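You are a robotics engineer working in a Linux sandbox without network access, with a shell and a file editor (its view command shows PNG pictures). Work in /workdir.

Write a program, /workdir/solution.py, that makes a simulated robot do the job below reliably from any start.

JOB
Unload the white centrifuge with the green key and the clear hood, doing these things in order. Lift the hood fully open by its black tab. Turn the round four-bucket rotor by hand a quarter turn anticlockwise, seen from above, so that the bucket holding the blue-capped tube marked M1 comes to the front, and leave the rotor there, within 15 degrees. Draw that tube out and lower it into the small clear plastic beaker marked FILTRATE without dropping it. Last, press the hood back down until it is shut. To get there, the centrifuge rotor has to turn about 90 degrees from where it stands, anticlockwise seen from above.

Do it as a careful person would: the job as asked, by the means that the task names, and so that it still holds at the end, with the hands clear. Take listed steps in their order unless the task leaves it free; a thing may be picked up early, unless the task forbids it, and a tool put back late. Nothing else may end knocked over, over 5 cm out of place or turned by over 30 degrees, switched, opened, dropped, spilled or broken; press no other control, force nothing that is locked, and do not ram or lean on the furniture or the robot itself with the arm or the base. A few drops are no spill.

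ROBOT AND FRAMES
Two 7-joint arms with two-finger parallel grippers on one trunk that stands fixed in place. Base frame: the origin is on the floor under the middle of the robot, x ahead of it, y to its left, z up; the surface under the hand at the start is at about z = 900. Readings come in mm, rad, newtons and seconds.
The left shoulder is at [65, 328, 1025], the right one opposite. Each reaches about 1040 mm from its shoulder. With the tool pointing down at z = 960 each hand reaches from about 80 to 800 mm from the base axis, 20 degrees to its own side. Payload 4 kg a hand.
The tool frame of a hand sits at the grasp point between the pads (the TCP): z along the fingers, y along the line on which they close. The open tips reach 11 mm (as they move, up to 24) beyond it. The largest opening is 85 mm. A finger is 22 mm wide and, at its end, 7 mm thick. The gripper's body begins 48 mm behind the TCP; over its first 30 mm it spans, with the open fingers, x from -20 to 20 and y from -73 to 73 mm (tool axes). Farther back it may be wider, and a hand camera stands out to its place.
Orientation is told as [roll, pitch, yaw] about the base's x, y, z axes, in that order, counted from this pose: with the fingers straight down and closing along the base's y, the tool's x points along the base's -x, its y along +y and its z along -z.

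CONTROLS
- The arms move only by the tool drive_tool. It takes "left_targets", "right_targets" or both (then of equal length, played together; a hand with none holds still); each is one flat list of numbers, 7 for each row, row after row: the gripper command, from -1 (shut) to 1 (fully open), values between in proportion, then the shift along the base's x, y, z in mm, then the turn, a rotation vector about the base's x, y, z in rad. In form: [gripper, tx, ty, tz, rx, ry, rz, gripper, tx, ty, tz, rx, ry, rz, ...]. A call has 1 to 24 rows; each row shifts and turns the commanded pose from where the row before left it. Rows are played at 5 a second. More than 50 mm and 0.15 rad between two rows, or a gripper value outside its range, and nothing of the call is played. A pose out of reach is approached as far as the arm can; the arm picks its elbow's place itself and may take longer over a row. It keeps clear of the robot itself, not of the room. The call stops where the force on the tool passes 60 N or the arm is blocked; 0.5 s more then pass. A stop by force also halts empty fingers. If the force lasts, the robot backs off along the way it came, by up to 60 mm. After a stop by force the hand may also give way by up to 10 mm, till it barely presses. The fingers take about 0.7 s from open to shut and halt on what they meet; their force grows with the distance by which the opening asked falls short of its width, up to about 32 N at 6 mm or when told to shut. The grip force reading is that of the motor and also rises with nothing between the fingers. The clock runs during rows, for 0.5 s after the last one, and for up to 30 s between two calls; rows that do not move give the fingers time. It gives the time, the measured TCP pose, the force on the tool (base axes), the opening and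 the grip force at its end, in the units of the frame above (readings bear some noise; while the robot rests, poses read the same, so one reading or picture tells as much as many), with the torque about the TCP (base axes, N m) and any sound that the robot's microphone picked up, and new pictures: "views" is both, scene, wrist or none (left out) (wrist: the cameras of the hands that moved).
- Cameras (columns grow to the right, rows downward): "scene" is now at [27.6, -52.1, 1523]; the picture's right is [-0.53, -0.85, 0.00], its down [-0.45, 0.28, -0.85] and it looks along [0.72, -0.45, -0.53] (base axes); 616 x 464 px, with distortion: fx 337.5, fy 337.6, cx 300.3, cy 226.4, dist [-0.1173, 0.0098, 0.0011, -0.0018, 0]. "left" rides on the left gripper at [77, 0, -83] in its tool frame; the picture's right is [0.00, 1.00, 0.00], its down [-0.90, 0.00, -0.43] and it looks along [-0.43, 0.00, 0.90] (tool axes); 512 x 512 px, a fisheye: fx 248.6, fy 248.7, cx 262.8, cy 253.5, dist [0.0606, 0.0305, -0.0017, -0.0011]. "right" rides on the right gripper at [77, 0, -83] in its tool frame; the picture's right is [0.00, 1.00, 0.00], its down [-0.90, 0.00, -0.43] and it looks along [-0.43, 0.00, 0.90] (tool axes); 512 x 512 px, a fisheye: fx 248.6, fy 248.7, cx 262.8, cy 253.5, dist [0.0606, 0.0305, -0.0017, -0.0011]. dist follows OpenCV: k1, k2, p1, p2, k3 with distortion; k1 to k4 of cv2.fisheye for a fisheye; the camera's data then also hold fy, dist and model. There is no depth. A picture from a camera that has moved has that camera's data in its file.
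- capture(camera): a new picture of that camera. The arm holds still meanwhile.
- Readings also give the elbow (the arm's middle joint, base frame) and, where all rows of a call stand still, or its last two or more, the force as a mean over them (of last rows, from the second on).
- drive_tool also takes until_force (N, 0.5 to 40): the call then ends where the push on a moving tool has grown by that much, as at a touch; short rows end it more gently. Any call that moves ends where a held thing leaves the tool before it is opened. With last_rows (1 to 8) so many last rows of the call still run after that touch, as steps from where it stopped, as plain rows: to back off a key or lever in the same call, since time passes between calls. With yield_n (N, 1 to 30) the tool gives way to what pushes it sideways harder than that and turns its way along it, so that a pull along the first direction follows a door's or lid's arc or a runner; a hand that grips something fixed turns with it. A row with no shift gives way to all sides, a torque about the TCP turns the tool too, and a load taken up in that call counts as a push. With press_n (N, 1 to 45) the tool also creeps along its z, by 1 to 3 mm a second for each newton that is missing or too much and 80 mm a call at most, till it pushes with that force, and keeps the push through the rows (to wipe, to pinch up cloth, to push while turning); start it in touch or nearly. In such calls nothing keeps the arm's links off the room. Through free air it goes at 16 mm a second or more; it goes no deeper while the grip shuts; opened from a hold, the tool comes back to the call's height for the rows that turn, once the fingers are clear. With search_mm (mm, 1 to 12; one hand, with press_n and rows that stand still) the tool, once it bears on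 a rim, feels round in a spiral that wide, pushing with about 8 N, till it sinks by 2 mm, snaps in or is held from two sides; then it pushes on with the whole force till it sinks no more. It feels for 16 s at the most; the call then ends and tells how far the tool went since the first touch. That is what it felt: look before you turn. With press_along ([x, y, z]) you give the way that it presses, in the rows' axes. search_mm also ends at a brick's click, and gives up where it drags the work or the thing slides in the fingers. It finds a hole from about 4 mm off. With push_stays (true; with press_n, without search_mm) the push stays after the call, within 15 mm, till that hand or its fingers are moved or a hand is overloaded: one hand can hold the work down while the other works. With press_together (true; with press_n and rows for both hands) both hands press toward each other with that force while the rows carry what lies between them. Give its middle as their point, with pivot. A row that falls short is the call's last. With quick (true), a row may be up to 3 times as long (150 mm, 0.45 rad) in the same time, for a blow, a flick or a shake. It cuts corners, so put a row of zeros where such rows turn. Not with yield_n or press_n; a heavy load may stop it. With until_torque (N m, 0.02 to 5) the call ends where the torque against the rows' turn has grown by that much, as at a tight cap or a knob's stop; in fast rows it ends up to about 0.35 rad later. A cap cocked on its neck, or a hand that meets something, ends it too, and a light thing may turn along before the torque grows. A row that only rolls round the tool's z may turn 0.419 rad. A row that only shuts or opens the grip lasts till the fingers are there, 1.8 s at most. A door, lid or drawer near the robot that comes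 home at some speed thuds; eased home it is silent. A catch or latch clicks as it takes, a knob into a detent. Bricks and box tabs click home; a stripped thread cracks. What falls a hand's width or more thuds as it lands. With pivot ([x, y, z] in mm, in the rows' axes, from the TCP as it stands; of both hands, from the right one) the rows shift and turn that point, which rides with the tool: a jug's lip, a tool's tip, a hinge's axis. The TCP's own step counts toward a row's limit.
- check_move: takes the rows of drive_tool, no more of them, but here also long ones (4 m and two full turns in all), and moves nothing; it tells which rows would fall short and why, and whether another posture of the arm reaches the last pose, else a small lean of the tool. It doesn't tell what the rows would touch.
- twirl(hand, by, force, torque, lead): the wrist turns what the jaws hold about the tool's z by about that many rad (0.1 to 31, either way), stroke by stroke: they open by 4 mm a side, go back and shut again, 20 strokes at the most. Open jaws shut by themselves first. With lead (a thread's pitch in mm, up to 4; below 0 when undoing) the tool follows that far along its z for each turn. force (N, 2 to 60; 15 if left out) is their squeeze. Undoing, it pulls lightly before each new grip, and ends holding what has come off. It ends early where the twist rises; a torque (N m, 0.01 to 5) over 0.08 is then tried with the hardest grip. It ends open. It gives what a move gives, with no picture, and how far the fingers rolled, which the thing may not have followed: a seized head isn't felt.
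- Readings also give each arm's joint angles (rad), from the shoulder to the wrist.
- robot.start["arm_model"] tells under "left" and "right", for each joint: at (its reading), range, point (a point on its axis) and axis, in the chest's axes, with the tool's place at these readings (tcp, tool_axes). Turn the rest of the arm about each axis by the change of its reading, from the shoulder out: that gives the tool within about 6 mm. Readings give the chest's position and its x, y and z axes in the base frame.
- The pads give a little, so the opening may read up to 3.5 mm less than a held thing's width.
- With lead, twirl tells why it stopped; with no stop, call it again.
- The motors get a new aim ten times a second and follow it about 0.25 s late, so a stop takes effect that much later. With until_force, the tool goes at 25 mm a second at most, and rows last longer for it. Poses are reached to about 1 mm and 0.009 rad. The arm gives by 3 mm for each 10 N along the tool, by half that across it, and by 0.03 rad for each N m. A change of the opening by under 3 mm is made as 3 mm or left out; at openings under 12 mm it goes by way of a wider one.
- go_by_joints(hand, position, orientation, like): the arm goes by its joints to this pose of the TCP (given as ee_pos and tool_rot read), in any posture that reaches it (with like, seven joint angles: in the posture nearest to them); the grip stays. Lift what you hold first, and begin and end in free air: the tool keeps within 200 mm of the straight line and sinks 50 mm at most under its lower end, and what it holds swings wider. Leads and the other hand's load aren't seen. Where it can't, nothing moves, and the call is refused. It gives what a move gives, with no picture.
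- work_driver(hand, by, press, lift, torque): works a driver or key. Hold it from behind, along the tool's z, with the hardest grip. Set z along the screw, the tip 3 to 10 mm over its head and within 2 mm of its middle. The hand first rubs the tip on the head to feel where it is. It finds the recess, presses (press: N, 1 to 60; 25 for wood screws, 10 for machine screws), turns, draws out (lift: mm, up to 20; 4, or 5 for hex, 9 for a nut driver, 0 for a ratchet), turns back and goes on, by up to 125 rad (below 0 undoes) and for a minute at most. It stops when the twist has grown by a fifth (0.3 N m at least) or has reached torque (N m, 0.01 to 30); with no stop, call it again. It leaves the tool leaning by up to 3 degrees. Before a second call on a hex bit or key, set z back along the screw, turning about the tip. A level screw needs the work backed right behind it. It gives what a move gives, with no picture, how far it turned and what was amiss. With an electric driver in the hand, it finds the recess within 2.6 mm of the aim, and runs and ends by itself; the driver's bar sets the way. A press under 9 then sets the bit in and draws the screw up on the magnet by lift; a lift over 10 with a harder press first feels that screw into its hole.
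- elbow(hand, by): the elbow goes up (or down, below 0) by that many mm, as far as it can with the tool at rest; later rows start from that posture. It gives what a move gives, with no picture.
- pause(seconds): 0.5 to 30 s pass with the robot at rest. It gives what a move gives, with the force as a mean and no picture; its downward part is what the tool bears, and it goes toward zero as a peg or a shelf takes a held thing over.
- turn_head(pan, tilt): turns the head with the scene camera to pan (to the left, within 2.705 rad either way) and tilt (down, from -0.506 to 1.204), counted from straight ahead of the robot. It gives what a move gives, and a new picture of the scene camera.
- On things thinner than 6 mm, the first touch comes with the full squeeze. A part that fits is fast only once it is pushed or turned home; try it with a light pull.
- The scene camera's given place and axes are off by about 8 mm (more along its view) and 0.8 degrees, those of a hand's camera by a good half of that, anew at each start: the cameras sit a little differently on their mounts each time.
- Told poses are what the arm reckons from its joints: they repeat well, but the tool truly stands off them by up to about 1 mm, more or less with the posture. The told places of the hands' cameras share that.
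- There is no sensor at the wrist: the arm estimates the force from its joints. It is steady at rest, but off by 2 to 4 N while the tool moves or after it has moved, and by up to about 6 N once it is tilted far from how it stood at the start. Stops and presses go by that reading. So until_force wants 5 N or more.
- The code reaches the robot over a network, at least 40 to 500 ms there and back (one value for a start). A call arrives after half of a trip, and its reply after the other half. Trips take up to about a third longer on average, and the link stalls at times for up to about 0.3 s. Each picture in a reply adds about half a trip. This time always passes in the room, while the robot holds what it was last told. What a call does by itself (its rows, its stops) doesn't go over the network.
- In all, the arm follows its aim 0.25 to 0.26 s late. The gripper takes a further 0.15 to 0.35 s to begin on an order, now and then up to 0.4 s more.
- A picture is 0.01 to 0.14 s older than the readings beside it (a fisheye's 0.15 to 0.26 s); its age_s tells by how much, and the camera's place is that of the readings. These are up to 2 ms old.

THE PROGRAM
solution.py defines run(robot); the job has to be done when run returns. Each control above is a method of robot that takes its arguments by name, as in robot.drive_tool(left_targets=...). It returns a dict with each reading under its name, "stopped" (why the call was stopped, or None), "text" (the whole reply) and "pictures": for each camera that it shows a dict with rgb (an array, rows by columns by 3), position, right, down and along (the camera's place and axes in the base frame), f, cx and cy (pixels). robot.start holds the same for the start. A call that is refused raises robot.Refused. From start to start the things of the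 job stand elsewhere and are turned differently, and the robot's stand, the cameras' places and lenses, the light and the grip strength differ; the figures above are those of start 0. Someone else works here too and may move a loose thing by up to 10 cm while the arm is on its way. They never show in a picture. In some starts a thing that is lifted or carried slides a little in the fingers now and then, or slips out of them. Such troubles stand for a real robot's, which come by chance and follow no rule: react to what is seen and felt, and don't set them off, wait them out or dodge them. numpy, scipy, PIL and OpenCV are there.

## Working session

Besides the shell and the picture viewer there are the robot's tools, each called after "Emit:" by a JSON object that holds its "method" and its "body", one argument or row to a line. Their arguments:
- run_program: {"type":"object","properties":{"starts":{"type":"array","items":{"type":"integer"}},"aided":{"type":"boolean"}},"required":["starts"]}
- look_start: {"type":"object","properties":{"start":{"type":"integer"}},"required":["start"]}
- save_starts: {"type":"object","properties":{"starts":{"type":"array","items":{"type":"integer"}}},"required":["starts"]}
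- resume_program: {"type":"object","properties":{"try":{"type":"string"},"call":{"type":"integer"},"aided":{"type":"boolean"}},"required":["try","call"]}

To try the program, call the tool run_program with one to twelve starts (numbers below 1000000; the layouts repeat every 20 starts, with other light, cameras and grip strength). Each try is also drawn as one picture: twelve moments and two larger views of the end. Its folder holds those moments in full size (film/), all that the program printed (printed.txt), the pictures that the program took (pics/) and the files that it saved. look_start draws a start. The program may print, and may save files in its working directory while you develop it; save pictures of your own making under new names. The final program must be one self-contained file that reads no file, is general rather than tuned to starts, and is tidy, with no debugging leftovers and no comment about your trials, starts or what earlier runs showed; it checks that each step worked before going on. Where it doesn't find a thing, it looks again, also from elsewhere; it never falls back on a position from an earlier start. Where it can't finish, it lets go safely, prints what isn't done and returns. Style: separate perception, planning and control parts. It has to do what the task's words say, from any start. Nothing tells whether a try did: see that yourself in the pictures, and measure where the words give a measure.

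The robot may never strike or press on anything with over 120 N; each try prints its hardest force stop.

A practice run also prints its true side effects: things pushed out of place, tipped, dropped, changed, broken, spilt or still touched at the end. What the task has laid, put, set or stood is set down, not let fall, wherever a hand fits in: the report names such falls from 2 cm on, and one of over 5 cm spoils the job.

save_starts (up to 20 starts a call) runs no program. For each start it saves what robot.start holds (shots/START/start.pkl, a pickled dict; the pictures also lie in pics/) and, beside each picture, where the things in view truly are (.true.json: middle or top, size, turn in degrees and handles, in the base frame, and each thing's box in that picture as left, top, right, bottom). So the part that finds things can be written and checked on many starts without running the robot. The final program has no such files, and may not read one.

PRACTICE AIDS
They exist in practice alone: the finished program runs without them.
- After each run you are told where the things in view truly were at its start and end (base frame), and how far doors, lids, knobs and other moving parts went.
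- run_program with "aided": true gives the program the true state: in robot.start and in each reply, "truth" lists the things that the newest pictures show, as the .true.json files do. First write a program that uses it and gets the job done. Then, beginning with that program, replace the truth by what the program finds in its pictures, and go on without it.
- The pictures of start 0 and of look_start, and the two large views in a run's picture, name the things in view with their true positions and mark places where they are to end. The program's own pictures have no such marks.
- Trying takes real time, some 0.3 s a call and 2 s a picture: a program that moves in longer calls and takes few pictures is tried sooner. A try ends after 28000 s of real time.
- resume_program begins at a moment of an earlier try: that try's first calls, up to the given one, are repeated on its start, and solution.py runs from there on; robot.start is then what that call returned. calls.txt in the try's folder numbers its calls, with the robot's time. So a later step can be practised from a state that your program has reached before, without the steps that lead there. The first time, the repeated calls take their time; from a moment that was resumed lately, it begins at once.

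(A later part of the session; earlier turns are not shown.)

```bash
cd /workdir/dev; ls; ls parts; wc -l parts/*; cat parts/1_base.py
```

```text
__pycache__
build.sh
crop.py
data.py
e1.py
e2.py
e3.py
e4.py
hook.py
lib.py
mont.py
parts
pv.py
roll.py
showlog.py
stub_eyes.py
summ.py
t1.py
t2.py
t3.py
t4.py
t5.py
t6.py
tplan.py
x_cord.py
1_base.py
2_perception.py
3_plan.py
4_control.py
5_job.py
  111 parts/1_base.py
  354 parts/2_perception.py
  262 parts/3_plan.py
  133 parts/4_control.py
  380 parts/5_job.py
 1240 total
"""Unload the centrifuge: lift the hood, turn the rotor, move the tube to the beaker, shut the hood.

The parts are: sizes and geometry, perception, planning, control, and the job's steps.
Lengths are in mm and angles in degrees, except for joint angles and what is sent to the robot.
"""
import math
from collections import namedtuple

import cv2
import numpy as np
from scipy import ndimage, optimize
from scipy.spatial.transform import Rotation

# =====================================================================================
# Sizes and geometry
# =====================================================================================
# Sizes of the centrifuge are in its own frame: the origin is on the bench under the
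# rotor's axis, x points to the back, y to the left (seen from the front) and z up.

BENCH_HEIGHT = 900.0
HINGE = np.array([103.0, 0.0, 81.0])
HOOD_BOX = np.array([[-100.0, -100.0, 81.0], [100.0, 100.0, 180.0]])
TAB_BOX = np.array([[-122.3, -20.0, 171.5], [-100.0, 20.0, 176.0]])
HOOD_TRAVEL = 88.0
BUCKET_ORBIT, BUCKET_WIDTH, BUCKET_TOP = 48.0, 40.0, 140.0
FRONT = 180.0  # bearing of the front bucket, anticlockwise from the x axis
TUBE_LENGTH, TUBE_SEAT, CAP_WIDTH = 75.0, 94.0, 27.0
BEAKER_HEIGHT, BEAKER_FLOOR = 70.0, 4.0

FULL_OPENING = 85.0
FINGER_HALF_WIDTH = 11.0
FINGERTIP = 23.5  # how far the half shut fingers reach beyond the TCP
CAMERA_ON_HAND = np.array([77.0, 0.0, -83.0])
FINGERS_DOWN = np.diag([-1.0, 1.0, -1.0])
UP = np.array([0.0, 0.0, 1.0])


class Unfinished(Exception):
    """A step of the job could not be done."""


class OutOfReach(Unfinished):
    """The arm has no pose for what is wanted."""


def turn(axis, degrees):
    """Rotation matrix about the x, y or z axis; a stack of them for an array of angles."""
    vectors = np.radians(degrees)[..., None] * np.eye(3)["xyz".index(axis)]
    return Rotation.from_rotvec(vectors.reshape(-1, 3)).as_matrix().reshape(vectors.shape + (3,))


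def rotate(axes, vector):
    return (axes @ np.asarray(vector, float)[..., None])[..., 0]


def wrap(degrees):
    return (degrees + 180.0) % 360.0 - 180.0


def bearing(vector):
    return np.degrees(np.arctan2(vector[..., 1], vector[..., 0]))


def grid(*values):
    """All combinations of the values, as one flat array for each of them."""
    return [axis.ravel() for axis in np.meshgrid(*map(np.atleast_1d, values), indexing="ij")]


class Pose(namedtuple("Pose", "place axes")):
    """A frame, or a stack of frames: its origin, and its axes as the columns of a matrix."""

    def point(self, local):
        return self.place + rotate(self.axes, local)

    def local(self, point):
        return rotate(np.swapaxes(self.axes, -1, -2), np.asarray(point, float) - self.place)

    def carry(self, pose):
        """A pose that is given in this frame, in the outer frame."""
        return Pose(self.point(pose.place), self.axes @ pose.axes)

    def shifted(self, step):
        return Pose(self.place + step, self.axes)

    def backed(self, distance, rise=0.0):
        """A hand's pose drawn back along the fingers and raised toward its camera."""
        return Pose(self.point([rise, 0.0, -distance]), self.axes)

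    def pick(self, index):
        return Pose(self.place[index], self.axes[index])

    @property
    def heading(self):
        return float(bearing(self.axes[:, 0]))


def upright_frame(place, heading):
    return Pose(np.asarray(place, float), turn("z", heading))


def hood_frame(centrifuge, angle):
    """The centrifuge's frame, swung along with the hood."""
    swing = turn("y", angle)
    return centrifuge.carry(Pose(HINGE - rotate(swing, HINGE), swing))


def bucket_point(angle, height):
    """A point on the axis of the bucket at that bearing, in the centrifuge's frame."""
    return rotate(turn("z", angle), [BUCKET_ORBIT, 0.0, height])
```

```bash
cd /workdir/dev; cat parts/2_perception.py
```

```text
# =====================================================================================
# Perception
# =====================================================================================

# Points on visible contours, each with the contour's direction. A thin bright line is a
# ridge; any other contour is an edge that has its brighter side to the left.
Outline = namedtuple("Outline", "points directions is_ridge")
Fit = namedtuple("Fit", "values support")

PANEL_FRAME = Pose(np.array([-146.3, 0.0, 57.0]), turn("y", -33.5))
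PANEL = ((-40.7, -111.8), (37.0, 111.8))
DISPLAY = ((-12.0, -10.1), (14.5, 90.8))
KEY, KEY_WIDTH = np.array([-143.3, -60.0, 63.0]), 20.0
BOWL_RADIUS, BOWL_TOP = 88.6, 135.0
RING_RADIUS, RING_HEIGHT = 17.9, 139.0  # the middle of a bucket's bright rim
BEAKER_RADIUS = 27.8
GREEN, BLUE = 1, 2
MOUNT_SPREAD = np.array([3.0, 3.0, 7.0, 0.35, 0.35, 0.35])


def unit(vectors):
    return vectors / np.linalg.norm(vectors, axis=-1, keepdims=True)


def joined(*outlines):
    return Outline(*map(np.concatenate, zip(*outlines)))


def placed(outline, frame):
    return Outline(frame.point(outline.points), rotate(frame.axes, outline.directions), outline.is_ridge)


def circle(middle, radius, count):
    spokes = turn("z", np.arange(count) * 360.0 / count)
    return Outline(middle + radius * spokes[..., 0], spokes[..., 1], np.ones(count, bool))


def edge(start, end):
    """A straight edge in the plane z = 0, short of its corners."""
    start, end = np.append(start, 0.0), np.append(end, 0.0)
    count, direction = math.ceil(np.linalg.norm(end - start) / 9.0), unit(end - start)
    return Outline(np.linspace(start + 5.0 * direction, end - 5.0 * direction, count),
                   np.tile(direction, (count, 1)), np.zeros(count, bool))


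def rectangle(low, high, bright):
    corners = [low, (high[0], low[1]), high, (low[0], high[1]), low][::1 if bright else -1]
    return joined(*map(edge, corners, corners[1:]))


def body_outline():
    panel = joined(rectangle(*PANEL, bright=False), rectangle(*DISPLAY, bright=True))
    return joined(placed(panel, PANEL_FRAME), circle(UP * BOWL_TOP, BOWL_RADIUS, 40))


def rotor_outline(angle):
    return joined(*(circle(bucket_point(angle + quarter, RING_HEIGHT), RING_RADIUS, 16)
                    for quarter in (0.0, 90.0, 180.0, 270.0)))


class View:
    """A picture with its camera. mount is the camera's shift and turn from its told place."""

    def __init__(self, picture, mount, finger_gap=None):
        axes = np.array([picture["right"], picture["down"], picture["along"]], float).T
        self.told = Pose(np.array(picture["position"], float), Rotation.from_matrix(axes).as_matrix())
        self.mount, self.finger_gap = mount, finger_gap
        self.focal = np.array([picture["f"], picture.get("fy", picture["f"])], float)
        self.centre = np.array([picture["cx"], picture["cy"]], float)
        self.distortion = np.array(picture.get("dist", np.zeros(5)), float)
        self.is_fisheye = picture.get("model") == "fisheye"
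        self.colours = cv2.GaussianBlur(np.asarray(picture["rgb"], np.float32), (0, 0), 0.6)
        self.grey = self.colours.mean(axis=2)

    @property
    def camera(self):
        swing = Rotation.from_rotvec(np.radians(self.mount[3:])).as_matrix()
        return self.told.carry(Pose(self.mount[:3], swing))

    def project(self, points):
        local = self.camera.local(points)
        aside = np.linalg.norm(local[..., :2], axis=-1, keepdims=True) + 1e-9
        off_axis = np.arctan2(aside, local[..., 2:])
        if self.is_fisheye:
            angle = np.minimum(off_axis, 1.5)
            radius = angle * np.polyval([*self.distortion[::-1], 1.0], angle ** 2)
            return self.centre + self.focal * local[..., :2] / aside * radius
        k1, k2, p1, p2, k3 = self.distortion
        flat = local[..., :2] / aside * np.tan(np.minimum(off_axis, 1.0))
        square = np.sum(flat ** 2, axis=-1, keepdims=True)
        gain = np.polyval([k3, k2, k1, 1.0], square) + 2.0 * (flat @ [p2, p1])[..., None]
        return self.centre + self.focal * (flat * gain + square * [p2, p1])

    def on_level(self, pixel, height):
        """Where the pixel's ray meets the level at that height; None if it never does."""
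        matrix = np.vstack([np.column_stack([np.diag(self.focal), self.centre]), UP])
        lens = cv2.fisheye if self.is_fisheye else cv2
        flat = lens.undistortPoints(np.array([[pixel]], float), matrix, self.distortion)
        camera = self.camera
        ray = rotate(camera.axes, np.append(flat, 1.0))
        distance = (height - camera.place[2]) / ray[2]
        return camera.place + distance * ray if distance > 0.0 else None

    def shows(self, pixels):
        """Whether pixels are in the picture and, on a hand, clear of the fingers."""
        inside = np.all((pixels > 3.0) & (pixels < np.array(self.grey.shape[::-1]) - 4.0), axis=-1)
        across, down = np.moveaxis((pixels - self.centre) / self.focal, -1, 0)
        if self.finger_gap is None:
            return inside
        between = (np.abs(across) < min(0.17, self.finger_gap / 270.0)) & (down < 0.57)
        return inside & (np.hypot(across, down) < 1.1) & ((down < 0.11) | between)

    def brightness(self, pixels):
        return ndimage.map_coordinates(self.grey, [pixels[..., 1], pixels[..., 0]], order=1, mode="nearest")

    def pixel_size(self, point):
        return np.linalg.norm(point - self.told.place, axis=-1) / self.focal[0]

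    def spots(self, channel, height, width):
        """The places of green or blue spots that would be about that wide at that height."""
        colours = self.colours / self.colours.mean(axis=(0, 1)) * self.grey.mean()
        others = np.delete(colours, channel, axis=2).max(axis=2)
        vivid = (colours[..., channel] - others) / (colours[..., channel] + 25.0) > 0.13
        _, _, stats, middles = cv2.connectedComponentsWithStats(vivid.astype(np.uint8))
        places = []
        for area, middle in zip(stats[1:, cv2.CC_STAT_AREA], middles[1:]):
            place = self.on_level(middle, height) if area > 4 else None
            if place is not None and 0.45 < 1.13 * area ** 0.5 * self.pixel_size(place) / width < 1.6:
                places.append(place)
        return places

    def trace(self, outline, reach):
        """Looks across the outline, reach pixels to each side, for its contours.

        Gives the pixels found, the normals there, the contrasts, and which points are in sight.
        """
        pixels = self.project(outline.points)
        normals = unit(self.project(outline.points + outline.directions) - pixels)[..., ::-1] * [1.0, -1.0]
        offsets = np.arange(-reach - 2.5, reach + 2.6, 0.5)
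        profile = self.brightness(pixels[..., None, :] + offsets[:, None] * normals[..., None, :])
        flanks = np.maximum(profile[..., :-8], profile[..., 8:])
        ridges = profile[..., 4:-4] - (profile[..., :-8] + profile[..., 8:] + 2.0 * flanks) / 4.0
        response = np.where(outline.is_ridge[..., None], ridges, profile[..., 6:-2] - profile[..., 2:-6])
        best = np.argmax(response[..., 1:-1], axis=-1)[..., None] + 1
        before, peak, after, level = (np.take_along_axis(values, best + step, -1) for values, step in
                                      ((response, -1), (response, 0), (response, 1), (profile, 4)))
        between = np.clip((after - before) / np.maximum(4.0 * peak - 2.0 * (before + after), 1e-3), -1, 1)
        found = pixels + (offsets[best + 4] + 0.5 * between) * normals
        return found, normals, (peak / (level + 15.0))[..., 0], self.shows(pixels)


def clearness(contrast):
    """From 0 for mere grain to 1 for a clear contour."""
    return np.clip((contrast - 0.05) / 0.1, 0.0, 1.0)


def fit_outline(views, outline_at, guess, spread, reaches, free_mount=False):
    """Adjusts the values that place an outline, and if asked the camera's mount, to the views.

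    The support is the share of the outline in sight that lies on clear contours in the end.
    """
    count = len(guess)
    if free_mount:
        guess, spread = np.append(guess, np.zeros(6)), np.append(spread, MOUNT_SPREAD)

    def outline_with(steps):
        values = guess + steps * spread
        if free_mount:
            for view in views:
                view.mount = values[count:]
        return outline_at(values[:count])

    def misfit(steps, traces):
        points = outline_with(steps).points
        errors = np.concatenate([
            np.sum((view.project(points) - found) * normals, axis=-1) * clearness(contrast) * in_sight
            for view, (found, normals, contrast, in_sight) in zip(views, traces)])
        return np.append(np.arctan(errors / 0.7), steps)

    steps = np.zeros(len(guess))
    for reach in reaches:
        outline = outline_with(steps)
        traces = [view.trace(outline, reach) for view in views]
        steps = optimize.least_squares(misfit, steps, args=(traces,), max_nfev=12, ftol=1e-4).x
    outline = outline_with(steps)
    traces = [view.trace(outline, 0.5) for view in views]
    clear = np.concatenate([clearness(contrast)[in_sight] for _, _, contrast, in_sight in traces])
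    return Fit((guess + steps * spread)[:count], clear.sum() / max(len(clear), 0.4 * len(outline.points)))


def centrifuge_fit(views, guess, spread, reaches, rotor_angle=None, free_mount=False):
    """Fits the centrifuge's x, y, z and heading, and the rotor's angle if a guess is given."""
    body = body_outline()

    def outline_at(values):
        outline = body if rotor_angle is None else joined(body, rotor_outline(values[4]))
        return placed(outline, upright_frame(values[:3], values[3]))

    fit = fit_outline(views, outline_at, np.array([*guess.place, guess.heading, rotor_angle or 0.0]),
                      np.array([*spread, 10.0]), reaches, free_mount)
    return upright_frame(fit.values[:3], fit.values[3]), fit.values[4], fit.support


def spot_centrifuge(views):
    """The centrifuge's rough frame, from a green key with the panel and the bowl around it."""
    body, axes = body_outline(), turn("z", np.arange(0.0, 360.0, 1.5))
    best, best_score = None, 0.4
    for view in views:
        for key in view.spots(GREEN, BENCH_HEIGHT + KEY[2], KEY_WIDTH)[:12]:
            frames = Pose(key - rotate(axes, KEY), axes)
            _, _, contrast, in_sight = view.trace(placed(body, frames.pick(np.s_[:, None])), 1.5)
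            guess = frames.pick(np.argmax(np.sum(clearness(contrast) * in_sight, axis=1)))
            frame, _, _ = centrifuge_fit([view], guess, (10.0, 10.0, 2.0, 4.0), (4.0, 2.0, 1.0))
            _, _, contrast, in_sight = view.trace(placed(body, frame), 0.5)
            score = np.mean(clearness(contrast) * in_sight)
            if score > best_score:
                best, best_score = frame, score
    return best


def tube_bearing(view, centrifuge):
    """The rough bearing of the blue cap in the rotor, or None."""
    cap_height = centrifuge.place[2] + TUBE_SEAT + TUBE_LENGTH - 5.0
    for cap in map(centrifuge.local, view.spots(BLUE, cap_height, CAP_WIDTH)):
        if abs(np.linalg.norm(cap[:2]) - BUCKET_ORBIT) < 12.0:
            return float(bearing(cap))
    return None


def survey_centrifuge(views, rough):
    """The centrifuge's exact frame and the hand camera's mount, from views of several sides."""
    rough, _, _ = centrifuge_fit(views, rough, (8.0, 8.0, 2.0, 3.0), (9.0, 5.0, 3.0), None, True)
    angles = [angle for angle in (tube_bearing(view, rough) for view in views) if angle is not None]
    level = upright_frame([*rough.place[:2], BENCH_HEIGHT], rough.heading)
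    frame, _, support = centrifuge_fit(views, level, (8.0, 8.0, 2.0, 3.0), (6.0, 3.0, 1.5, 1.5),
                                       angles[0] if angles else None, True)
    return frame if support > 0.6 else None


def track_centrifuge(view, last):
    """The centrifuge's frame in a new view: where it last was, or else wherever it is seen."""
    frame, _, support = centrifuge_fit([view], last, (1.5, 1.5, 0.3, 0.4), (3.0, 2.0, 1.0))
    if support > 0.6:
        return frame
    rough = spot_centrifuge([view])
    if rough is None:
        return None
    level = upright_frame([*rough.place[:2], last.place[2]], rough.heading)
    frame, _, support = centrifuge_fit([view], level, (8.0, 8.0, 0.3, 3.0), (4.0, 2.0, 1.0))
    return frame if support > 0.6 else None


def rotor_bearing(view, centrifuge, guess):
    """The exact bearing of the bucket that stands near the guess."""
    _, angle, _ = centrifuge_fit([view], centrifuge, (0.5, 0.5, 0.3, 0.2), (9.0, 5.0, 2.0, 1.0), guess)
    return float(angle)


def tab_evidence(view, hood):
    """How well a dark patch fits the tab of a hood that stands so, and how much of it is in sight."""
    corners = view.project(hood.point(np.stack(grid(*TAB_BOX.T), -1)))
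    hull = cv2.convexHull(corners.astype(np.float32))[:, 0].astype(float)
    sides, middle = np.roll(hull, -1, axis=0) - hull, hull.mean(axis=0)
    pixels = hull + np.linspace(0.15, 0.85, 6)[:, None, None] * sides
    outward = unit(sides)[:, ::-1] * [1.0, -1.0]
    interior = view.brightness(middle + np.multiply.outer([0.2, 0.45, 0.7], pixels - middle))
    inner = np.maximum(view.brightness(pixels - 1.2 * outward), interior.mean())
    outer, in_sight = view.brightness(pixels + 1.2 * outward), view.shows(pixels)
    contrast = np.tanh(4.0 * (outer - inner) / (outer + 15.0))
    return np.average([np.mean(contrast * in_sight, axis=0), np.mean(in_sight, axis=0)],
                      axis=1, weights=np.linalg.norm(sides, axis=1))


def hood_angle(views, centrifuge, least_score):
    """The hood's angle from where its black tab is seen, or None."""
    angles = np.arange(-2.0, HOOD_TRAVEL + 2.0, 0.4)
    evidence, in_sight = np.transpose([
        sum(tab_evidence(view, hood_frame(centrifuge, angle)) for view in views) for angle in angles])
    scores = evidence / np.maximum(in_sight, 1.0)
    k = np.argmax(scores); DEBUG.append((angles[k], round(max(scores), 2), round(max(s for a, s in zip(angles, scores) if abs(a - angles[k]) > 7), 2)))
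    return max(float(angles[np.argmax(scores)]), 0.0) if scores.max() > least_score else None


def beaker_candidates(view, middle, reach):
    """Places on the bench, best first, over which the view shows a ring like the beaker's rim."""
    step = max(view.pixel_size(middle) * 0.6, 1.0)
    flank = 2.2 * view.pixel_size(middle)
    margin = math.ceil((BEAKER_RADIUS + flank) / step)
    offsets = step * np.arange(-math.ceil(reach / step) - margin, math.ceil(reach / step) + margin + 1)
    places = middle + np.stack(np.meshgrid(offsets, offsets, [0.0], indexing="ij"), -1)[:, :, 0]
    pixels = view.project(places + UP * BEAKER_HEIGHT)
    top_view = np.where(view.shows(pixels), view.brightness(pixels), np.nan).astype(np.float32)
    inner = len(offsets) - 2 * margin

    def moved(shift):
        row, column = margin + np.round(shift[:2] / step).astype(int)
        return top_view[row:row + inner, column:column + inner]

    spokes, scores = turn("z", np.arange(0.0, 360.0, 10.0))[..., 0], 0.0
    for spoke in spokes:
        inside, rim, outside = (moved(spoke * (BEAKER_RADIUS + each)) for each in (-flank, 0.0, flank))
        contrast = (rim - np.maximum(inside, outside)) / (rim + 15.0)
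        scores = scores + np.nan_to_num(clearness(contrast) + 0.1 * contrast) / len(spokes)
    peaks = np.argwhere((scores == ndimage.maximum_filter(scores, margin)) & (scores > 0.3))
    peaks = sorted(map(tuple, peaks), key=lambda peak: -scores[peak])[:6]
    return [(float(scores[peak]), places[margin:, margin:][peak]) for peak in peaks]


def beaker_fit(views, guess):
    """The beaker's place near the guess and the support for it.

    With two or more views the rim's height and radius are measured too, and have to be right.
    """
    looseness = 0.02 if len(views) == 1 else 1.0
    expected = np.append(guess + UP * BEAKER_HEIGHT, BEAKER_RADIUS)
    fit = fit_outline(views, lambda values: circle(values[:3], values[3], 48), expected,
                      np.array([6.0, 6.0, 12.0 * looseness, 3.0 * looseness]), (5.0, 3.0, 1.5))
    right_size = np.all(np.abs(fit.values - expected)[2:] < [9.0, 2.5])
    return np.append(fit.values[:2], guess[2]), fit.support * right_size


def spot_beaker(view, middle, reach):
    """The place of the beaker within reach of the middle, or None."""
    for _, guess in beaker_candidates(view, middle, reach):
        place, support = beaker_fit([view], guess)
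        if support > 0.7:
            return place
    return None


def cap_in_beaker(view, beaker):
    caps = view.spots(BLUE, beaker[2] + BEAKER_FLOOR + TUBE_LENGTH - 5.0, CAP_WIDTH)
    return any(np.linalg.norm((cap - beaker)[:2]) < BEAKER_RADIUS for cap in caps)


class Eyes:
    """Takes pictures, and keeps what has been learnt about the cameras' mounts."""

    def __init__(self, robot, arms):
        self.robot, self.arms = robot, arms
        self.mounts = {}

    def view(self, camera, picture):
        finger_gap = self.arms[camera].gap if camera in self.arms else None
        return View(picture, self.mounts.get(camera, np.zeros(6)), finger_gap)

    def first_views(self):
        return [self.view(camera, picture) for camera, picture in self.robot.start["pictures"].items()]

    def look(self, camera):
        return self.view(camera, self.robot.capture(camera=camera)["pictures"][camera])


DEBUG = []
```

```bash
cd /workdir/dev; cat parts/3_plan.py
```

```text
# =====================================================================================
# Planning
# =====================================================================================

Pinch = namedtuple("Pinch", "from_wall depth offset")
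LOW_PINCH = Pinch(15.5, 8.0, 0.0)  # lets the fingers swivel past the hood's front wall
HIGH_PINCH = Pinch(18.5, 11.5, 3.0)  # lets the hand lie flat over the raised front wall
REGRIP_ANGLE = 55.0
HAND_BULGES = (([77.0, 0.0, -88.0], 28.0), ([60.0, 0.0, -165.0], 50.0),
               ([0.0, 50.0, -50.0], 18.0), ([0.0, -50.0, -50.0], 18.0))
CAP_DEPTH = 14.5  # how far the pads reach down over the tube's cap
CARRY_HEIGHT = 165.0  # of the tube's foot over the bench


def excess(value, limit, scale):
    return (np.maximum(value - limit, 0.0) / scale) ** 2


def hand_axes(azimuth, tilt):
    """Fingers leaning from straight down toward the azimuth, closing level, camera on top."""
    return turn("z", azimuth) @ turn("y", -np.asarray(tilt)) @ FINGERS_DOWN @ turn("z", 180.0)


def pose_with(hand_point, place, axes):
    """The hand's pose that brings one of its points to the place."""
    return Pose(np.asarray(place, float) - rotate(axes, hand_point), axes)


def corner_pose(place, azimuth, tilt):
    """The hand's pose that brings the lowest corners of the pads to either side of the place."""
    return pose_with([-FINGER_HALF_WIDTH, 0.0, FINGERTIP], place, hand_axes(azimuth, tilt))


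def tube_pose(foot, azimuth, tilt):
    """The hand's pose that holds the upright tube by its cap, with its foot at the place."""
    return pose_with([-5.0, 0.0, FINGERTIP], foot + UP * (TUBE_LENGTH - CAP_DEPTH), hand_axes(azimuth, tilt))


def carry_view(beaker, azimuth, tilt):
    """A pose short of the beaker, from which the camera sees it past the carried tube."""
    return tube_pose(beaker + rotate(turn("z", azimuth), [-95.0, 0.0, 125.0]), azimuth, tilt)


def easiest(cost, what):
    if not np.isfinite(cost).any():
        raise OutOfReach(f"{what} is out of reach")
    return int(np.argmin(cost))


class ArmModel:
    """The arm with its elbow straight up, solved in closed form."""

    def __init__(self, start, side):
        model = start["arm_model"][side]
        points, axes = np.array(model["point"]), np.array(model["axis"])
        self.shoulder = np.array(start["chest position"]) + [*points[0, :2], points[1, 2]]
        self.upper = np.linalg.norm(points[3] - points[1])
        self.lower = np.linalg.norm(points[5] - points[3])
        self.hand = np.linalg.norm(model["tcp"] - points[5])
        self.full_reach = self.upper + self.lower - 4.0
        self.pan_sense = np.sign(axes[0, 2])
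        self.roll_sense = np.sign(axes[6] @ model["tool_axes"][2])

    def wrist(self, pose):
        return pose.point([0.0, 0.0, -self.hand]) - self.shoulder

    def stretch(self, pose):
        return np.linalg.norm(self.wrist(pose), axis=-1)

    def joints(self, pose):
        wrist, span = self.wrist(pose), self.stretch(pose)
        pan = bearing(wrist)
        bend = np.arccos(np.clip((span ** 2 - self.upper ** 2 - self.lower ** 2)
                                 / (2 * self.upper * self.lower), -1.0, 1.0))
        lean = np.arccos(wrist[..., 2] / span) - np.arctan2(
            self.lower * np.sin(bend), self.upper + self.lower * np.cos(bend))
        rest = turn("y", -np.degrees(lean + bend)) @ turn("z", -pan) @ pose.axes * [-1, -1, 1]
        return np.stack([self.pan_sense * np.radians(pan), lean, 0.0 * lean, bend,
                         self.roll_sense * np.arctan2(rest[..., 1, 2], rest[..., 0, 2]),
                         np.arccos(np.clip(rest[..., 2, 2], -1.0, 1.0)),
                         self.roll_sense * np.arctan2(rest[..., 2, 1], -rest[..., 2, 0])], -1)

    def strain(self, pose):
        """Grows as the arm nears a joint's end or a singular posture; infinite out of reach."""
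        span, joints = self.stretch(pose), np.abs(self.joints(pose))
        aside = np.linalg.norm(self.wrist(pose)[..., :2], axis=-1)
        cost = (excess(span, self.full_reach - 70.0, 35.0) + excess(-span, -330.0, 25.0)
                + excess(-aside, -200.0, 50.0) + excess(joints[..., 4], 1.2, 0.5)
                + excess(-joints[..., 5], -0.6, 0.25) + excess(joints[..., 5], 1.6, 0.15)
                + excess(joints[..., 6], 1.9, 0.3))
        return np.where(span < self.full_reach, cost, np.inf)


def lookout_pose(arm_model, azimuth):
    """A high pose near the shoulder, with the camera looking out over the bench."""
    eye = arm_model.shoulder + rotate(turn("z", azimuth), [420.0, 0.0, 380.0])
    return pose_with(CAMERA_ON_HAND, eye, hand_axes(azimuth, 55.0))


def stand_aside(arm_model, pose):
    """A hand's pose, raised and swung outward round its shoulder."""
    swing = turn("z", 50.0 * np.sign(arm_model.shoulder[1]))
    return Pose(arm_model.shoulder + rotate(swing, pose.place - arm_model.shoulder) + UP * 80.0,
                swing @ pose.axes)


class Planner:
    """Chooses the hand's poses at the centrifuge and at the beaker for one arm."""

    def __init__(self, arm_model, centrifuge):
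        self.arm = arm_model
        self.centrifuge = centrifuge

    def crowding(self, pose, hood_angle):
        """Grows as the hand's camera or knuckles come near the hood."""
        hood, cost = hood_frame(self.centrifuge, hood_angle), 0.0
        for middle, radius in HAND_BULGES:
            inside = hood.local(pose.point(middle))
            gap = np.linalg.norm(inside - np.clip(inside, *HOOD_BOX), axis=-1) - radius
            cost = cost + np.where(gap > 3.0, excess(-gap, -30.0, 10.0), np.inf)
        return cost

    def camera_pose(self, eye, azimuths, tilts, what):
        """The easiest of these ways to hold the camera at a place in the centrifuge's frame."""
        azimuth, tilt = grid(azimuths, tilts)
        poses = self.centrifuge.carry(pose_with(CAMERA_ON_HAND, eye, hand_axes(azimuth, tilt)))
        cost = (self.arm.strain(poses) + ((tilt - np.mean(tilts)) / 20.0) ** 2
                + ((azimuth - np.mean(azimuths)) / 15.0) ** 2)
        return poses.pick(easiest(cost, what))

    def survey_pose(self, azimuth, height):
        """A view of the panel and the rotor from one side of the front."""
        eye = rotate(turn("z", azimuth), [-150.0, 0.0, height]) + [-85.0, 0.0, 0.0]
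        return self.camera_pose(eye, azimuth + np.arange(-10, 11, 5), np.arange(26, 51, 4),
                                "the view of the centrifuge")

    def front_view(self):
        return self.survey_pose(0.0, 380.0)

    def side_views(self):
        return [self.survey_pose(azimuth, 360.0) for azimuth in (35.0, -35.0)]

    def hood_view(self):
        return self.camera_pose([-110.0, 0.0, 450.0], np.arange(-10, 11, 5), np.arange(45, 76, 5),
                                "the view of the hood")

    def bench_view(self, place):
        """A view down on a place on the bench."""
        eye = self.centrifuge.local(place) * [1.0, 1.0, 0.0] + [-40.0, 0.0, 370.0]
        return self.camera_pose(eye, np.arange(-90, 91, 15), np.arange(15, 51, 5),
                                "the view of the bench")

    def is_bare_bench(self, place):
        """Whether a place is clear of the centrifuge's body."""
        back, left, _ = self.centrifuge.local(place)
        return back < -200.0 or abs(left) > 135.0

    def bench_sweep(self):
        """Places around the centrifuge's front to look for things on the bench."""
        places = [(-320.0, 0.0), (-300.0, -280.0), (-300.0, 280.0), (-300.0, -520.0), (-300.0, 520.0)]
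        return [self.centrifuge.point([*place, 0.0]) for place in places]

    def tab_pose(self, angle, pinch):
        """The hand pinching the tab by its edges, or None where that is out of reach.

        The tab swivels between the pads, so the hand need not turn along with the hood.
        With the arm stretched, the hand flattens and swings round toward the shoulder.
        """
        usual = np.interp(angle, [0.0, HOOD_TRAVEL], [48.0, 24.0])
        most_swing = np.interp(angle, [REGRIP_ANGLE, 75.0], [0.0, 12.0])
        pitch, swing = grid(np.linspace(max(angle - 85.0, -15.0), usual, 120),
                            np.linspace(-most_swing, most_swing, 25))
        axes = turn("x", swing) @ hand_axes(0.0, 90.0 - pitch + angle)
        place = [TAB_BOX[1, 0] - pinch.from_wall, 0.0, TAB_BOX[:, 2].mean()]
        poses = hood_frame(self.centrifuge, angle).carry(
            pose_with([-pinch.offset, 0.0, FINGERTIP - pinch.depth], place, axes))
        span = self.arm.stretch(poses)
        cost = (((pitch - usual) / 20.0) ** 2 + (swing / 6.0) ** 2
                + excess(span, self.arm.full_reach - 60.0, 20.0))
        cost[span > self.arm.full_reach] = np.inf
        return poses.pick(np.argmin(cost)) if np.isfinite(cost).any() else None

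    def tab_reach(self):
        """The widest angle of the hood at which the hand can hold the tab."""
        for angle in np.arange(HOOD_TRAVEL + 2.0, REGRIP_ANGLE, -0.5):
            if self.tab_pose(angle, HIGH_PINCH) is not None:
                return angle
        raise OutOfReach("the raised tab is out of reach")

    def tab_angle(self, pose, pinch):
        """The hood's angle while the hand pinches the tab in that pose."""
        held = self.centrifuge.local(pose.point([-pinch.offset, 0.0, FINGERTIP - pinch.depth]))
        shut = np.array([TAB_BOX[1, 0] - pinch.from_wall, 0.0, TAB_BOX[:, 2].mean()])
        return float(bearing((shut - HINGE)[[0, 2]]) - bearing((held - HINGE)[[0, 2]]))

    def hood_stroke(self, hood_point, hand_point, tilts, angles):
        """Gives, for any angle of the hood, the pose with the hand's point on the hood's point."""
        def pose(angle, tilt):
            place = hood_frame(self.centrifuge, angle).point(hood_point)
            return pose_with(hand_point, place, hand_axes(self.centrifuge.heading, tilt))

        cost = sum(self.arm.strain(pose(angle, tilts)) for angle in angles)
        best = tilts[easiest(cost + ((tilts - tilts.mean()) / 20.0) ** 2, "the hood")]
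        return lambda angle: pose(angle, best)

    def final_push(self, angle):
        """Shut fingertips behind the raised tab, or behind the wall's edge if that is too far."""
        tilts, angles = np.arange(85.0, 101.0, 5.0), (angle, HOOD_TRAVEL + 4.0)
        tab = [TAB_BOX[:, 0].mean(), 0.0, TAB_BOX[0, 2]]
        edge = [HOOD_BOX[0, 0] + 1.5, 0.0, HOOD_BOX[0, 2]]
        try:
            return self.hood_stroke(tab, [0.0, 0.0, FINGERTIP], tilts, angles)
        except OutOfReach:
            return self.hood_stroke(edge, [0.0, 0.0, FINGERTIP], tilts - 5.0, angles)

    def wall_pinch(self, angle):
        """Fingertips on both faces of the raised side wall that is nearer to the shoulder."""
        side = np.sign(self.centrifuge.local(self.arm.shoulder)[1]) or 1.0
        wall = [HOOD_BOX[0, 0] + 40.0, side * (HOOD_BOX[1, 1] - 1.5), HOOD_BOX[0, 2] + 10.0]
        return self.hood_stroke(wall, [0.0, 0.0, FINGERTIP - 10.0], np.arange(80.0, 101.0, 5.0),
                                (angle, REGRIP_ANGLE))

    def top_press(self):
        """Shut fingertips on the hood's top, just behind the tab."""
        top = [HOOD_BOX[0, 0] + 15.0, 0.0, HOOD_BOX[1, 2]]
        return self.hood_stroke(top, [-FINGER_HALF_WIDTH, 0.0, FINGERTIP],
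                                np.arange(25.0, 51.0, 5.0), (0.0, 20.0))

    def rotor_stroke(self, start, end, hood_angle):
        """Poses that hold the bucket by its rim and turn with it from one bearing to the other."""
        middle, tilt = grid(np.arange(-40.0, 41.0, 5.0), np.arange(30.0, 59.0, 4.0))
        angles = np.linspace(start, end, 16)
        poses = [self.centrifuge.carry(corner_pose(bucket_point(angle, BUCKET_TOP - 13.0),
                                                   middle + angle - (start + end) / 2, tilt))
                 for angle in angles]
        cost = np.max([self.arm.strain(pose) + self.crowding(pose, hood_angle) for pose in poses], 0)
        best = easiest(cost + (middle / 40.0) ** 2 + ((tilt - 42.0) / 20.0) ** 2, "the rotor")
        return [pose.pick(best) for pose in poses]

    def beaker_cost(self, beaker, azimuth, tilt):
        heading = self.centrifuge.heading + azimuth
        poses = [tube_pose(beaker + UP * height, heading, tilt) for height in (0.0, CARRY_HEIGHT)]
        poses.append(carry_view(beaker, heading, tilt))
        return np.max([self.arm.strain(pose) for pose in poses], 0) + (azimuth / 70.0) ** 2

    def beaker_azimuth(self, beaker, tilt):
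        """The way that the fingers lean when they bring the tube to the beaker."""
        azimuths = np.arange(-100.0, 101.0, 5.0)
        best = easiest(self.beaker_cost(beaker, azimuths, tilt), "the beaker")
        return self.centrifuge.heading + azimuths[best]

    def cap_grasp(self, angle, hood_angle, beaker):
        """The grasp on the tube in its bucket, with a tilt that also suits the beaker."""
        azimuth, tilt = grid(np.arange(-50.0, 51.0, 5.0), np.arange(22.0, 55.0, 4.0))
        poses = self.centrifuge.carry(tube_pose(bucket_point(angle, TUBE_SEAT), azimuth, tilt))
        cost = np.max([self.arm.strain(pose) + self.crowding(pose, hood_angle)
                       for pose in (poses, poses.shifted(UP * 35.0), poses.shifted(UP * 70.0))], 0)
        cost += [self.beaker_cost(beaker, np.arange(-100.0, 101.0, 10.0), each).min() for each in tilt]
        best = easiest(cost + (azimuth / 40.0) ** 2 + ((tilt - 26.0) / 20.0) ** 2, "the tube")
        return poses.pick(best), tilt[best]
```

```bash
cd /workdir/dev; cat parts/4_control.py; cat hook.py; cat build.sh
```

```text
# =====================================================================================
# Control
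# =====================================================================================

Pace = namedtuple("Pace", "step swing")  # mm and rad for each row
BRISK, STEADY, GENTLE = Pace(30.0, 0.10), Pace(12.0, 0.06), Pace(4.0, 0.04)
MOST_ROWS = 24


def pose_step(start, end):
    """The shift and the rotation vector from one pose to another."""
    return end.place - start.place, Rotation.from_matrix(end.axes @ start.axes.T).as_rotvec()


def sample_path(poses, pace):
    """One pose for each row along the path, with an eased start and end."""
    steps = [pose_step(start, end) for start, end in zip(poses, poses[1:])]
    lengths = [max(np.linalg.norm(shift) / pace.step, np.linalg.norm(swing) / pace.swing, 1e-6)
               for shift, swing in steps]
    marks = np.concatenate([[0.0], np.cumsum(lengths)])
    rows = np.arange(math.ceil(marks[-1]) + 2)
    speeds = np.minimum(np.minimum(rows + 1, rows[::-1] + 1) / 3.0, 1.0)
    samples = []
    for mark in np.cumsum(speeds) / speeds.sum() * marks[-1]:
        leg = min(np.searchsorted(marks, mark) - 1, len(steps) - 1)
        share, (shift, swing) = (mark - marks[leg]) / lengths[leg], steps[leg]
        samples.append(Pose(poses[leg].place + share * shift,
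                            Rotation.from_rotvec(share * swing).as_matrix() @ poses[leg].axes))
    return samples


class Arm:
    """Drives one arm and keeps track of the pose that it was last told."""

    def __init__(self, robot, side):
        self.robot, self.side = robot, side
        self.model = ArmModel(robot.start, side)
        self.reading = robot.start
        self.aim = self.pose
        self.opening = self.gap

    def read(self, name):
        return np.array(self.reading[f"{self.side}_{name}"], float)

    @property
    def pose(self):
        axes = Rotation.from_euler("xyz", self.read("tool_rot")).as_matrix() @ FINGERS_DOWN
        return Pose(self.read("ee_pos"), axes)

    @property
    def gap(self):
        return float(self.read("finger_gap"))

    @property
    def force(self):
        return self.read("wrist_force")

    def play(self, steps, **options):
        grip = float(np.clip(2.0 * self.opening / FULL_OPENING - 1.0, -1.0, 1.0))
        rows = [float(value) for shift, swing in steps for value in (grip, *shift, *swing)]
        self.reading = self.robot.drive_tool(**{f"{self.side}_targets": rows}, **options)
        return not self.reading["stopped"]

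    def follow(self, poses, pace, guard=None):
        """Moves through the poses. False if a touch of guard newtons, or more, stopped it."""
        samples = sample_path([self.aim, *poses], pace)
        samples.append(samples[-1])
        options = {} if guard is None else {"until_force": float(guard)}
        for calls_left in range(math.ceil(len(samples) / MOST_ROWS), 0, -1):
            count = math.ceil(len(samples) / calls_left)
            batch, samples = samples[:count], samples[count:]
            steps = [pose_step(start, end) for start, end in zip([self.aim, *batch], batch)]
            if not self.play(steps, **options):
                self.aim = self.pose
                return False
            self.aim = batch[-1]
        return True

    def is_at(self, pose):
        shift, swing = pose_step(self.pose, pose)
        return np.linalg.norm(shift) < 2.5 and np.linalg.norm(swing) < 0.04

    def travel(self, *poses, pace=BRISK):
        """Moves through free air and makes sure that the hand gets there."""
        if not self.follow(poses, pace):
            raise Unfinished(f"the arm was stopped on its way: {self.reading['stopped']}")
        if not self.is_at(poses[-1]):
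            self.settle()
        if not self.is_at(poses[-1]):
            self.aim = self.pose
            self.follow(poses[-1:], STEADY, guard=15.0)
        if not self.is_at(poses[-1]):
            self.aim = self.pose
            raise Unfinished("the arm falls short of a pose")

    def rise_to(self, height):
        self.follow([self.aim.shifted(UP * max(height - self.aim.place[2], 0.0))], BRISK)

    def repose(self, pose, posture=None):
        """Goes to the pose by the joints, by default to an elbow-up posture. False if refused."""
        posture = self.model.joints(pose) if posture is None else posture
        try:
            self.reading = self.robot.go_by_joints(
                hand=self.side, position=pose.place.tolist(), like=posture.tolist(),
                orientation=Rotation.from_matrix(pose.axes @ FINGERS_DOWN).as_euler("xyz").tolist())
        except self.robot.Refused:
            return False
        self.settle()
        self.aim = self.pose
        return self.is_at(pose)

    def unwind(self):
        """Takes out what the elbow and the wrist have drifted; the hand must be in free air."""
        drift = np.abs(self.read("joint angles") - self.model.joints(self.aim))
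        if drift[2] > 0.6 or drift.max() > 1.2:
            self.repose(self.aim)

    def settle(self):
        self.reading = self.robot.pause(seconds=0.5)

    def set_opening(self, opening):
        self.opening = opening
        self.play([(np.zeros(3), np.zeros(3))])
        return self.gap

    def grasp(self, width):
        self.set_opening(0.0)
        return self.holds(width)

    def holds(self, width):
        return self.opening == 0.0 and abs(self.gap - width) < 4.0




# ---- development hook ----
import json as _json, sys as _sys
try: TRUTH
except NameError: TRUTH = {}
class _Spy:
    def __init__(s, robot):
        s._r = robot; s.start = robot.start; s.Refused = robot.Refused; s.n = 0; s.log = open('log.jsonl', 'w'); s._t(robot.start); s.side = None
    def _t(s, r):
        for t in r.get('truth') or []:
            if t['name'] == 'centrifuge tube': continue
            TRUTH[t['name']] = t
        return [t for t in r.get('truth') or [] if t['name'] == 'centrifuge tube' and not (t['centre'][2] == 941 and 'tube rack' in TRUTH and math.dist(t['centre'][:2], TRUTH['tube rack']['centre'][:2]) < 80)]
    def __getattr__(s, name):
        def call(**kw):
            f = _sys._getframe(1); who = []
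            while f:
                if type(f.f_locals.get('self')).__name__ == 'Job': who.append(f.f_code.co_name)
                f = f.f_back
            try: r = getattr(s._r, name)(**kw)
            except s.Refused as e:
                s.log.write(_json.dumps({'n': s.n, 'call': name, 'who': who, 'refused': str(e)}) + '\n'); s.log.flush(); raise
            s.n += 1; tubes = s._t(r)
            side = kw.get('hand') or ('left' if 'left_targets' in kw else 'right' if 'right_targets' in kw else s.side); s.side = side
            e = {'n': s.n, 'call': name, 'who': who, 't': r.get('time_s'), 'stop': r.get('stopped'), 'cam': kw.get('camera'), 'side': side}
            for k in ('ee_pos', 'tool_rot', 'wrist_force', 'finger_gap', 'grasp_force', 'joint angles', 'elbow'): e[k] = r.get(f'{side}_{k}')
            e['extra'] = [l for l in r.get('text', '').split('\n') if not l.startswith(('left_', 'right_', 'chest', 'time_s', 'head pan', 'stopped', 'right joints', 'left joints', 'taken'))]
            if TRUTH:
                e['lid'] = TRUTH.get('centrifuge lid', {}).get('now'); e['rotor'] = TRUTH.get('centrifuge rotor', {}).get('now'); e['axis'] = TRUTH.get('centrifuge rotor', {}).get('centre')
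                e['beaker'] = TRUTH.get('plastic beaker', {}).get('centre'); e['tube'] = [(t['centre'], t.get('tilt')) for t in tubes]
            if name == 'capture': e['campos'] = r['pictures'][kw['camera']]['position'].tolist()
            s.log.write(_json.dumps(e) + '\n'); s.log.flush()
            return r
        return call
_run = run
def run(robot):
    _run(_Spy(robot))
#!/bin/bash
# build.sh stub|dev|final [extra files]
cd /workdir/dev; m=$1; shift
case $m in
 stub) cat parts/1_base.py stub_eyes.py parts/3_plan.py parts/4_control.py parts/5_job.py "$@" hook.py > ../solution.py;;
 dev) cat parts/[1-5]*.py "$@" hook.py > ../solution.py;;
 final) cat parts/[1-5]*.py > ../solution.py;;
esac
python3 -m py_compile ../solution.py && wc -l ../solution.py; rm -rf ../__pycache__
```

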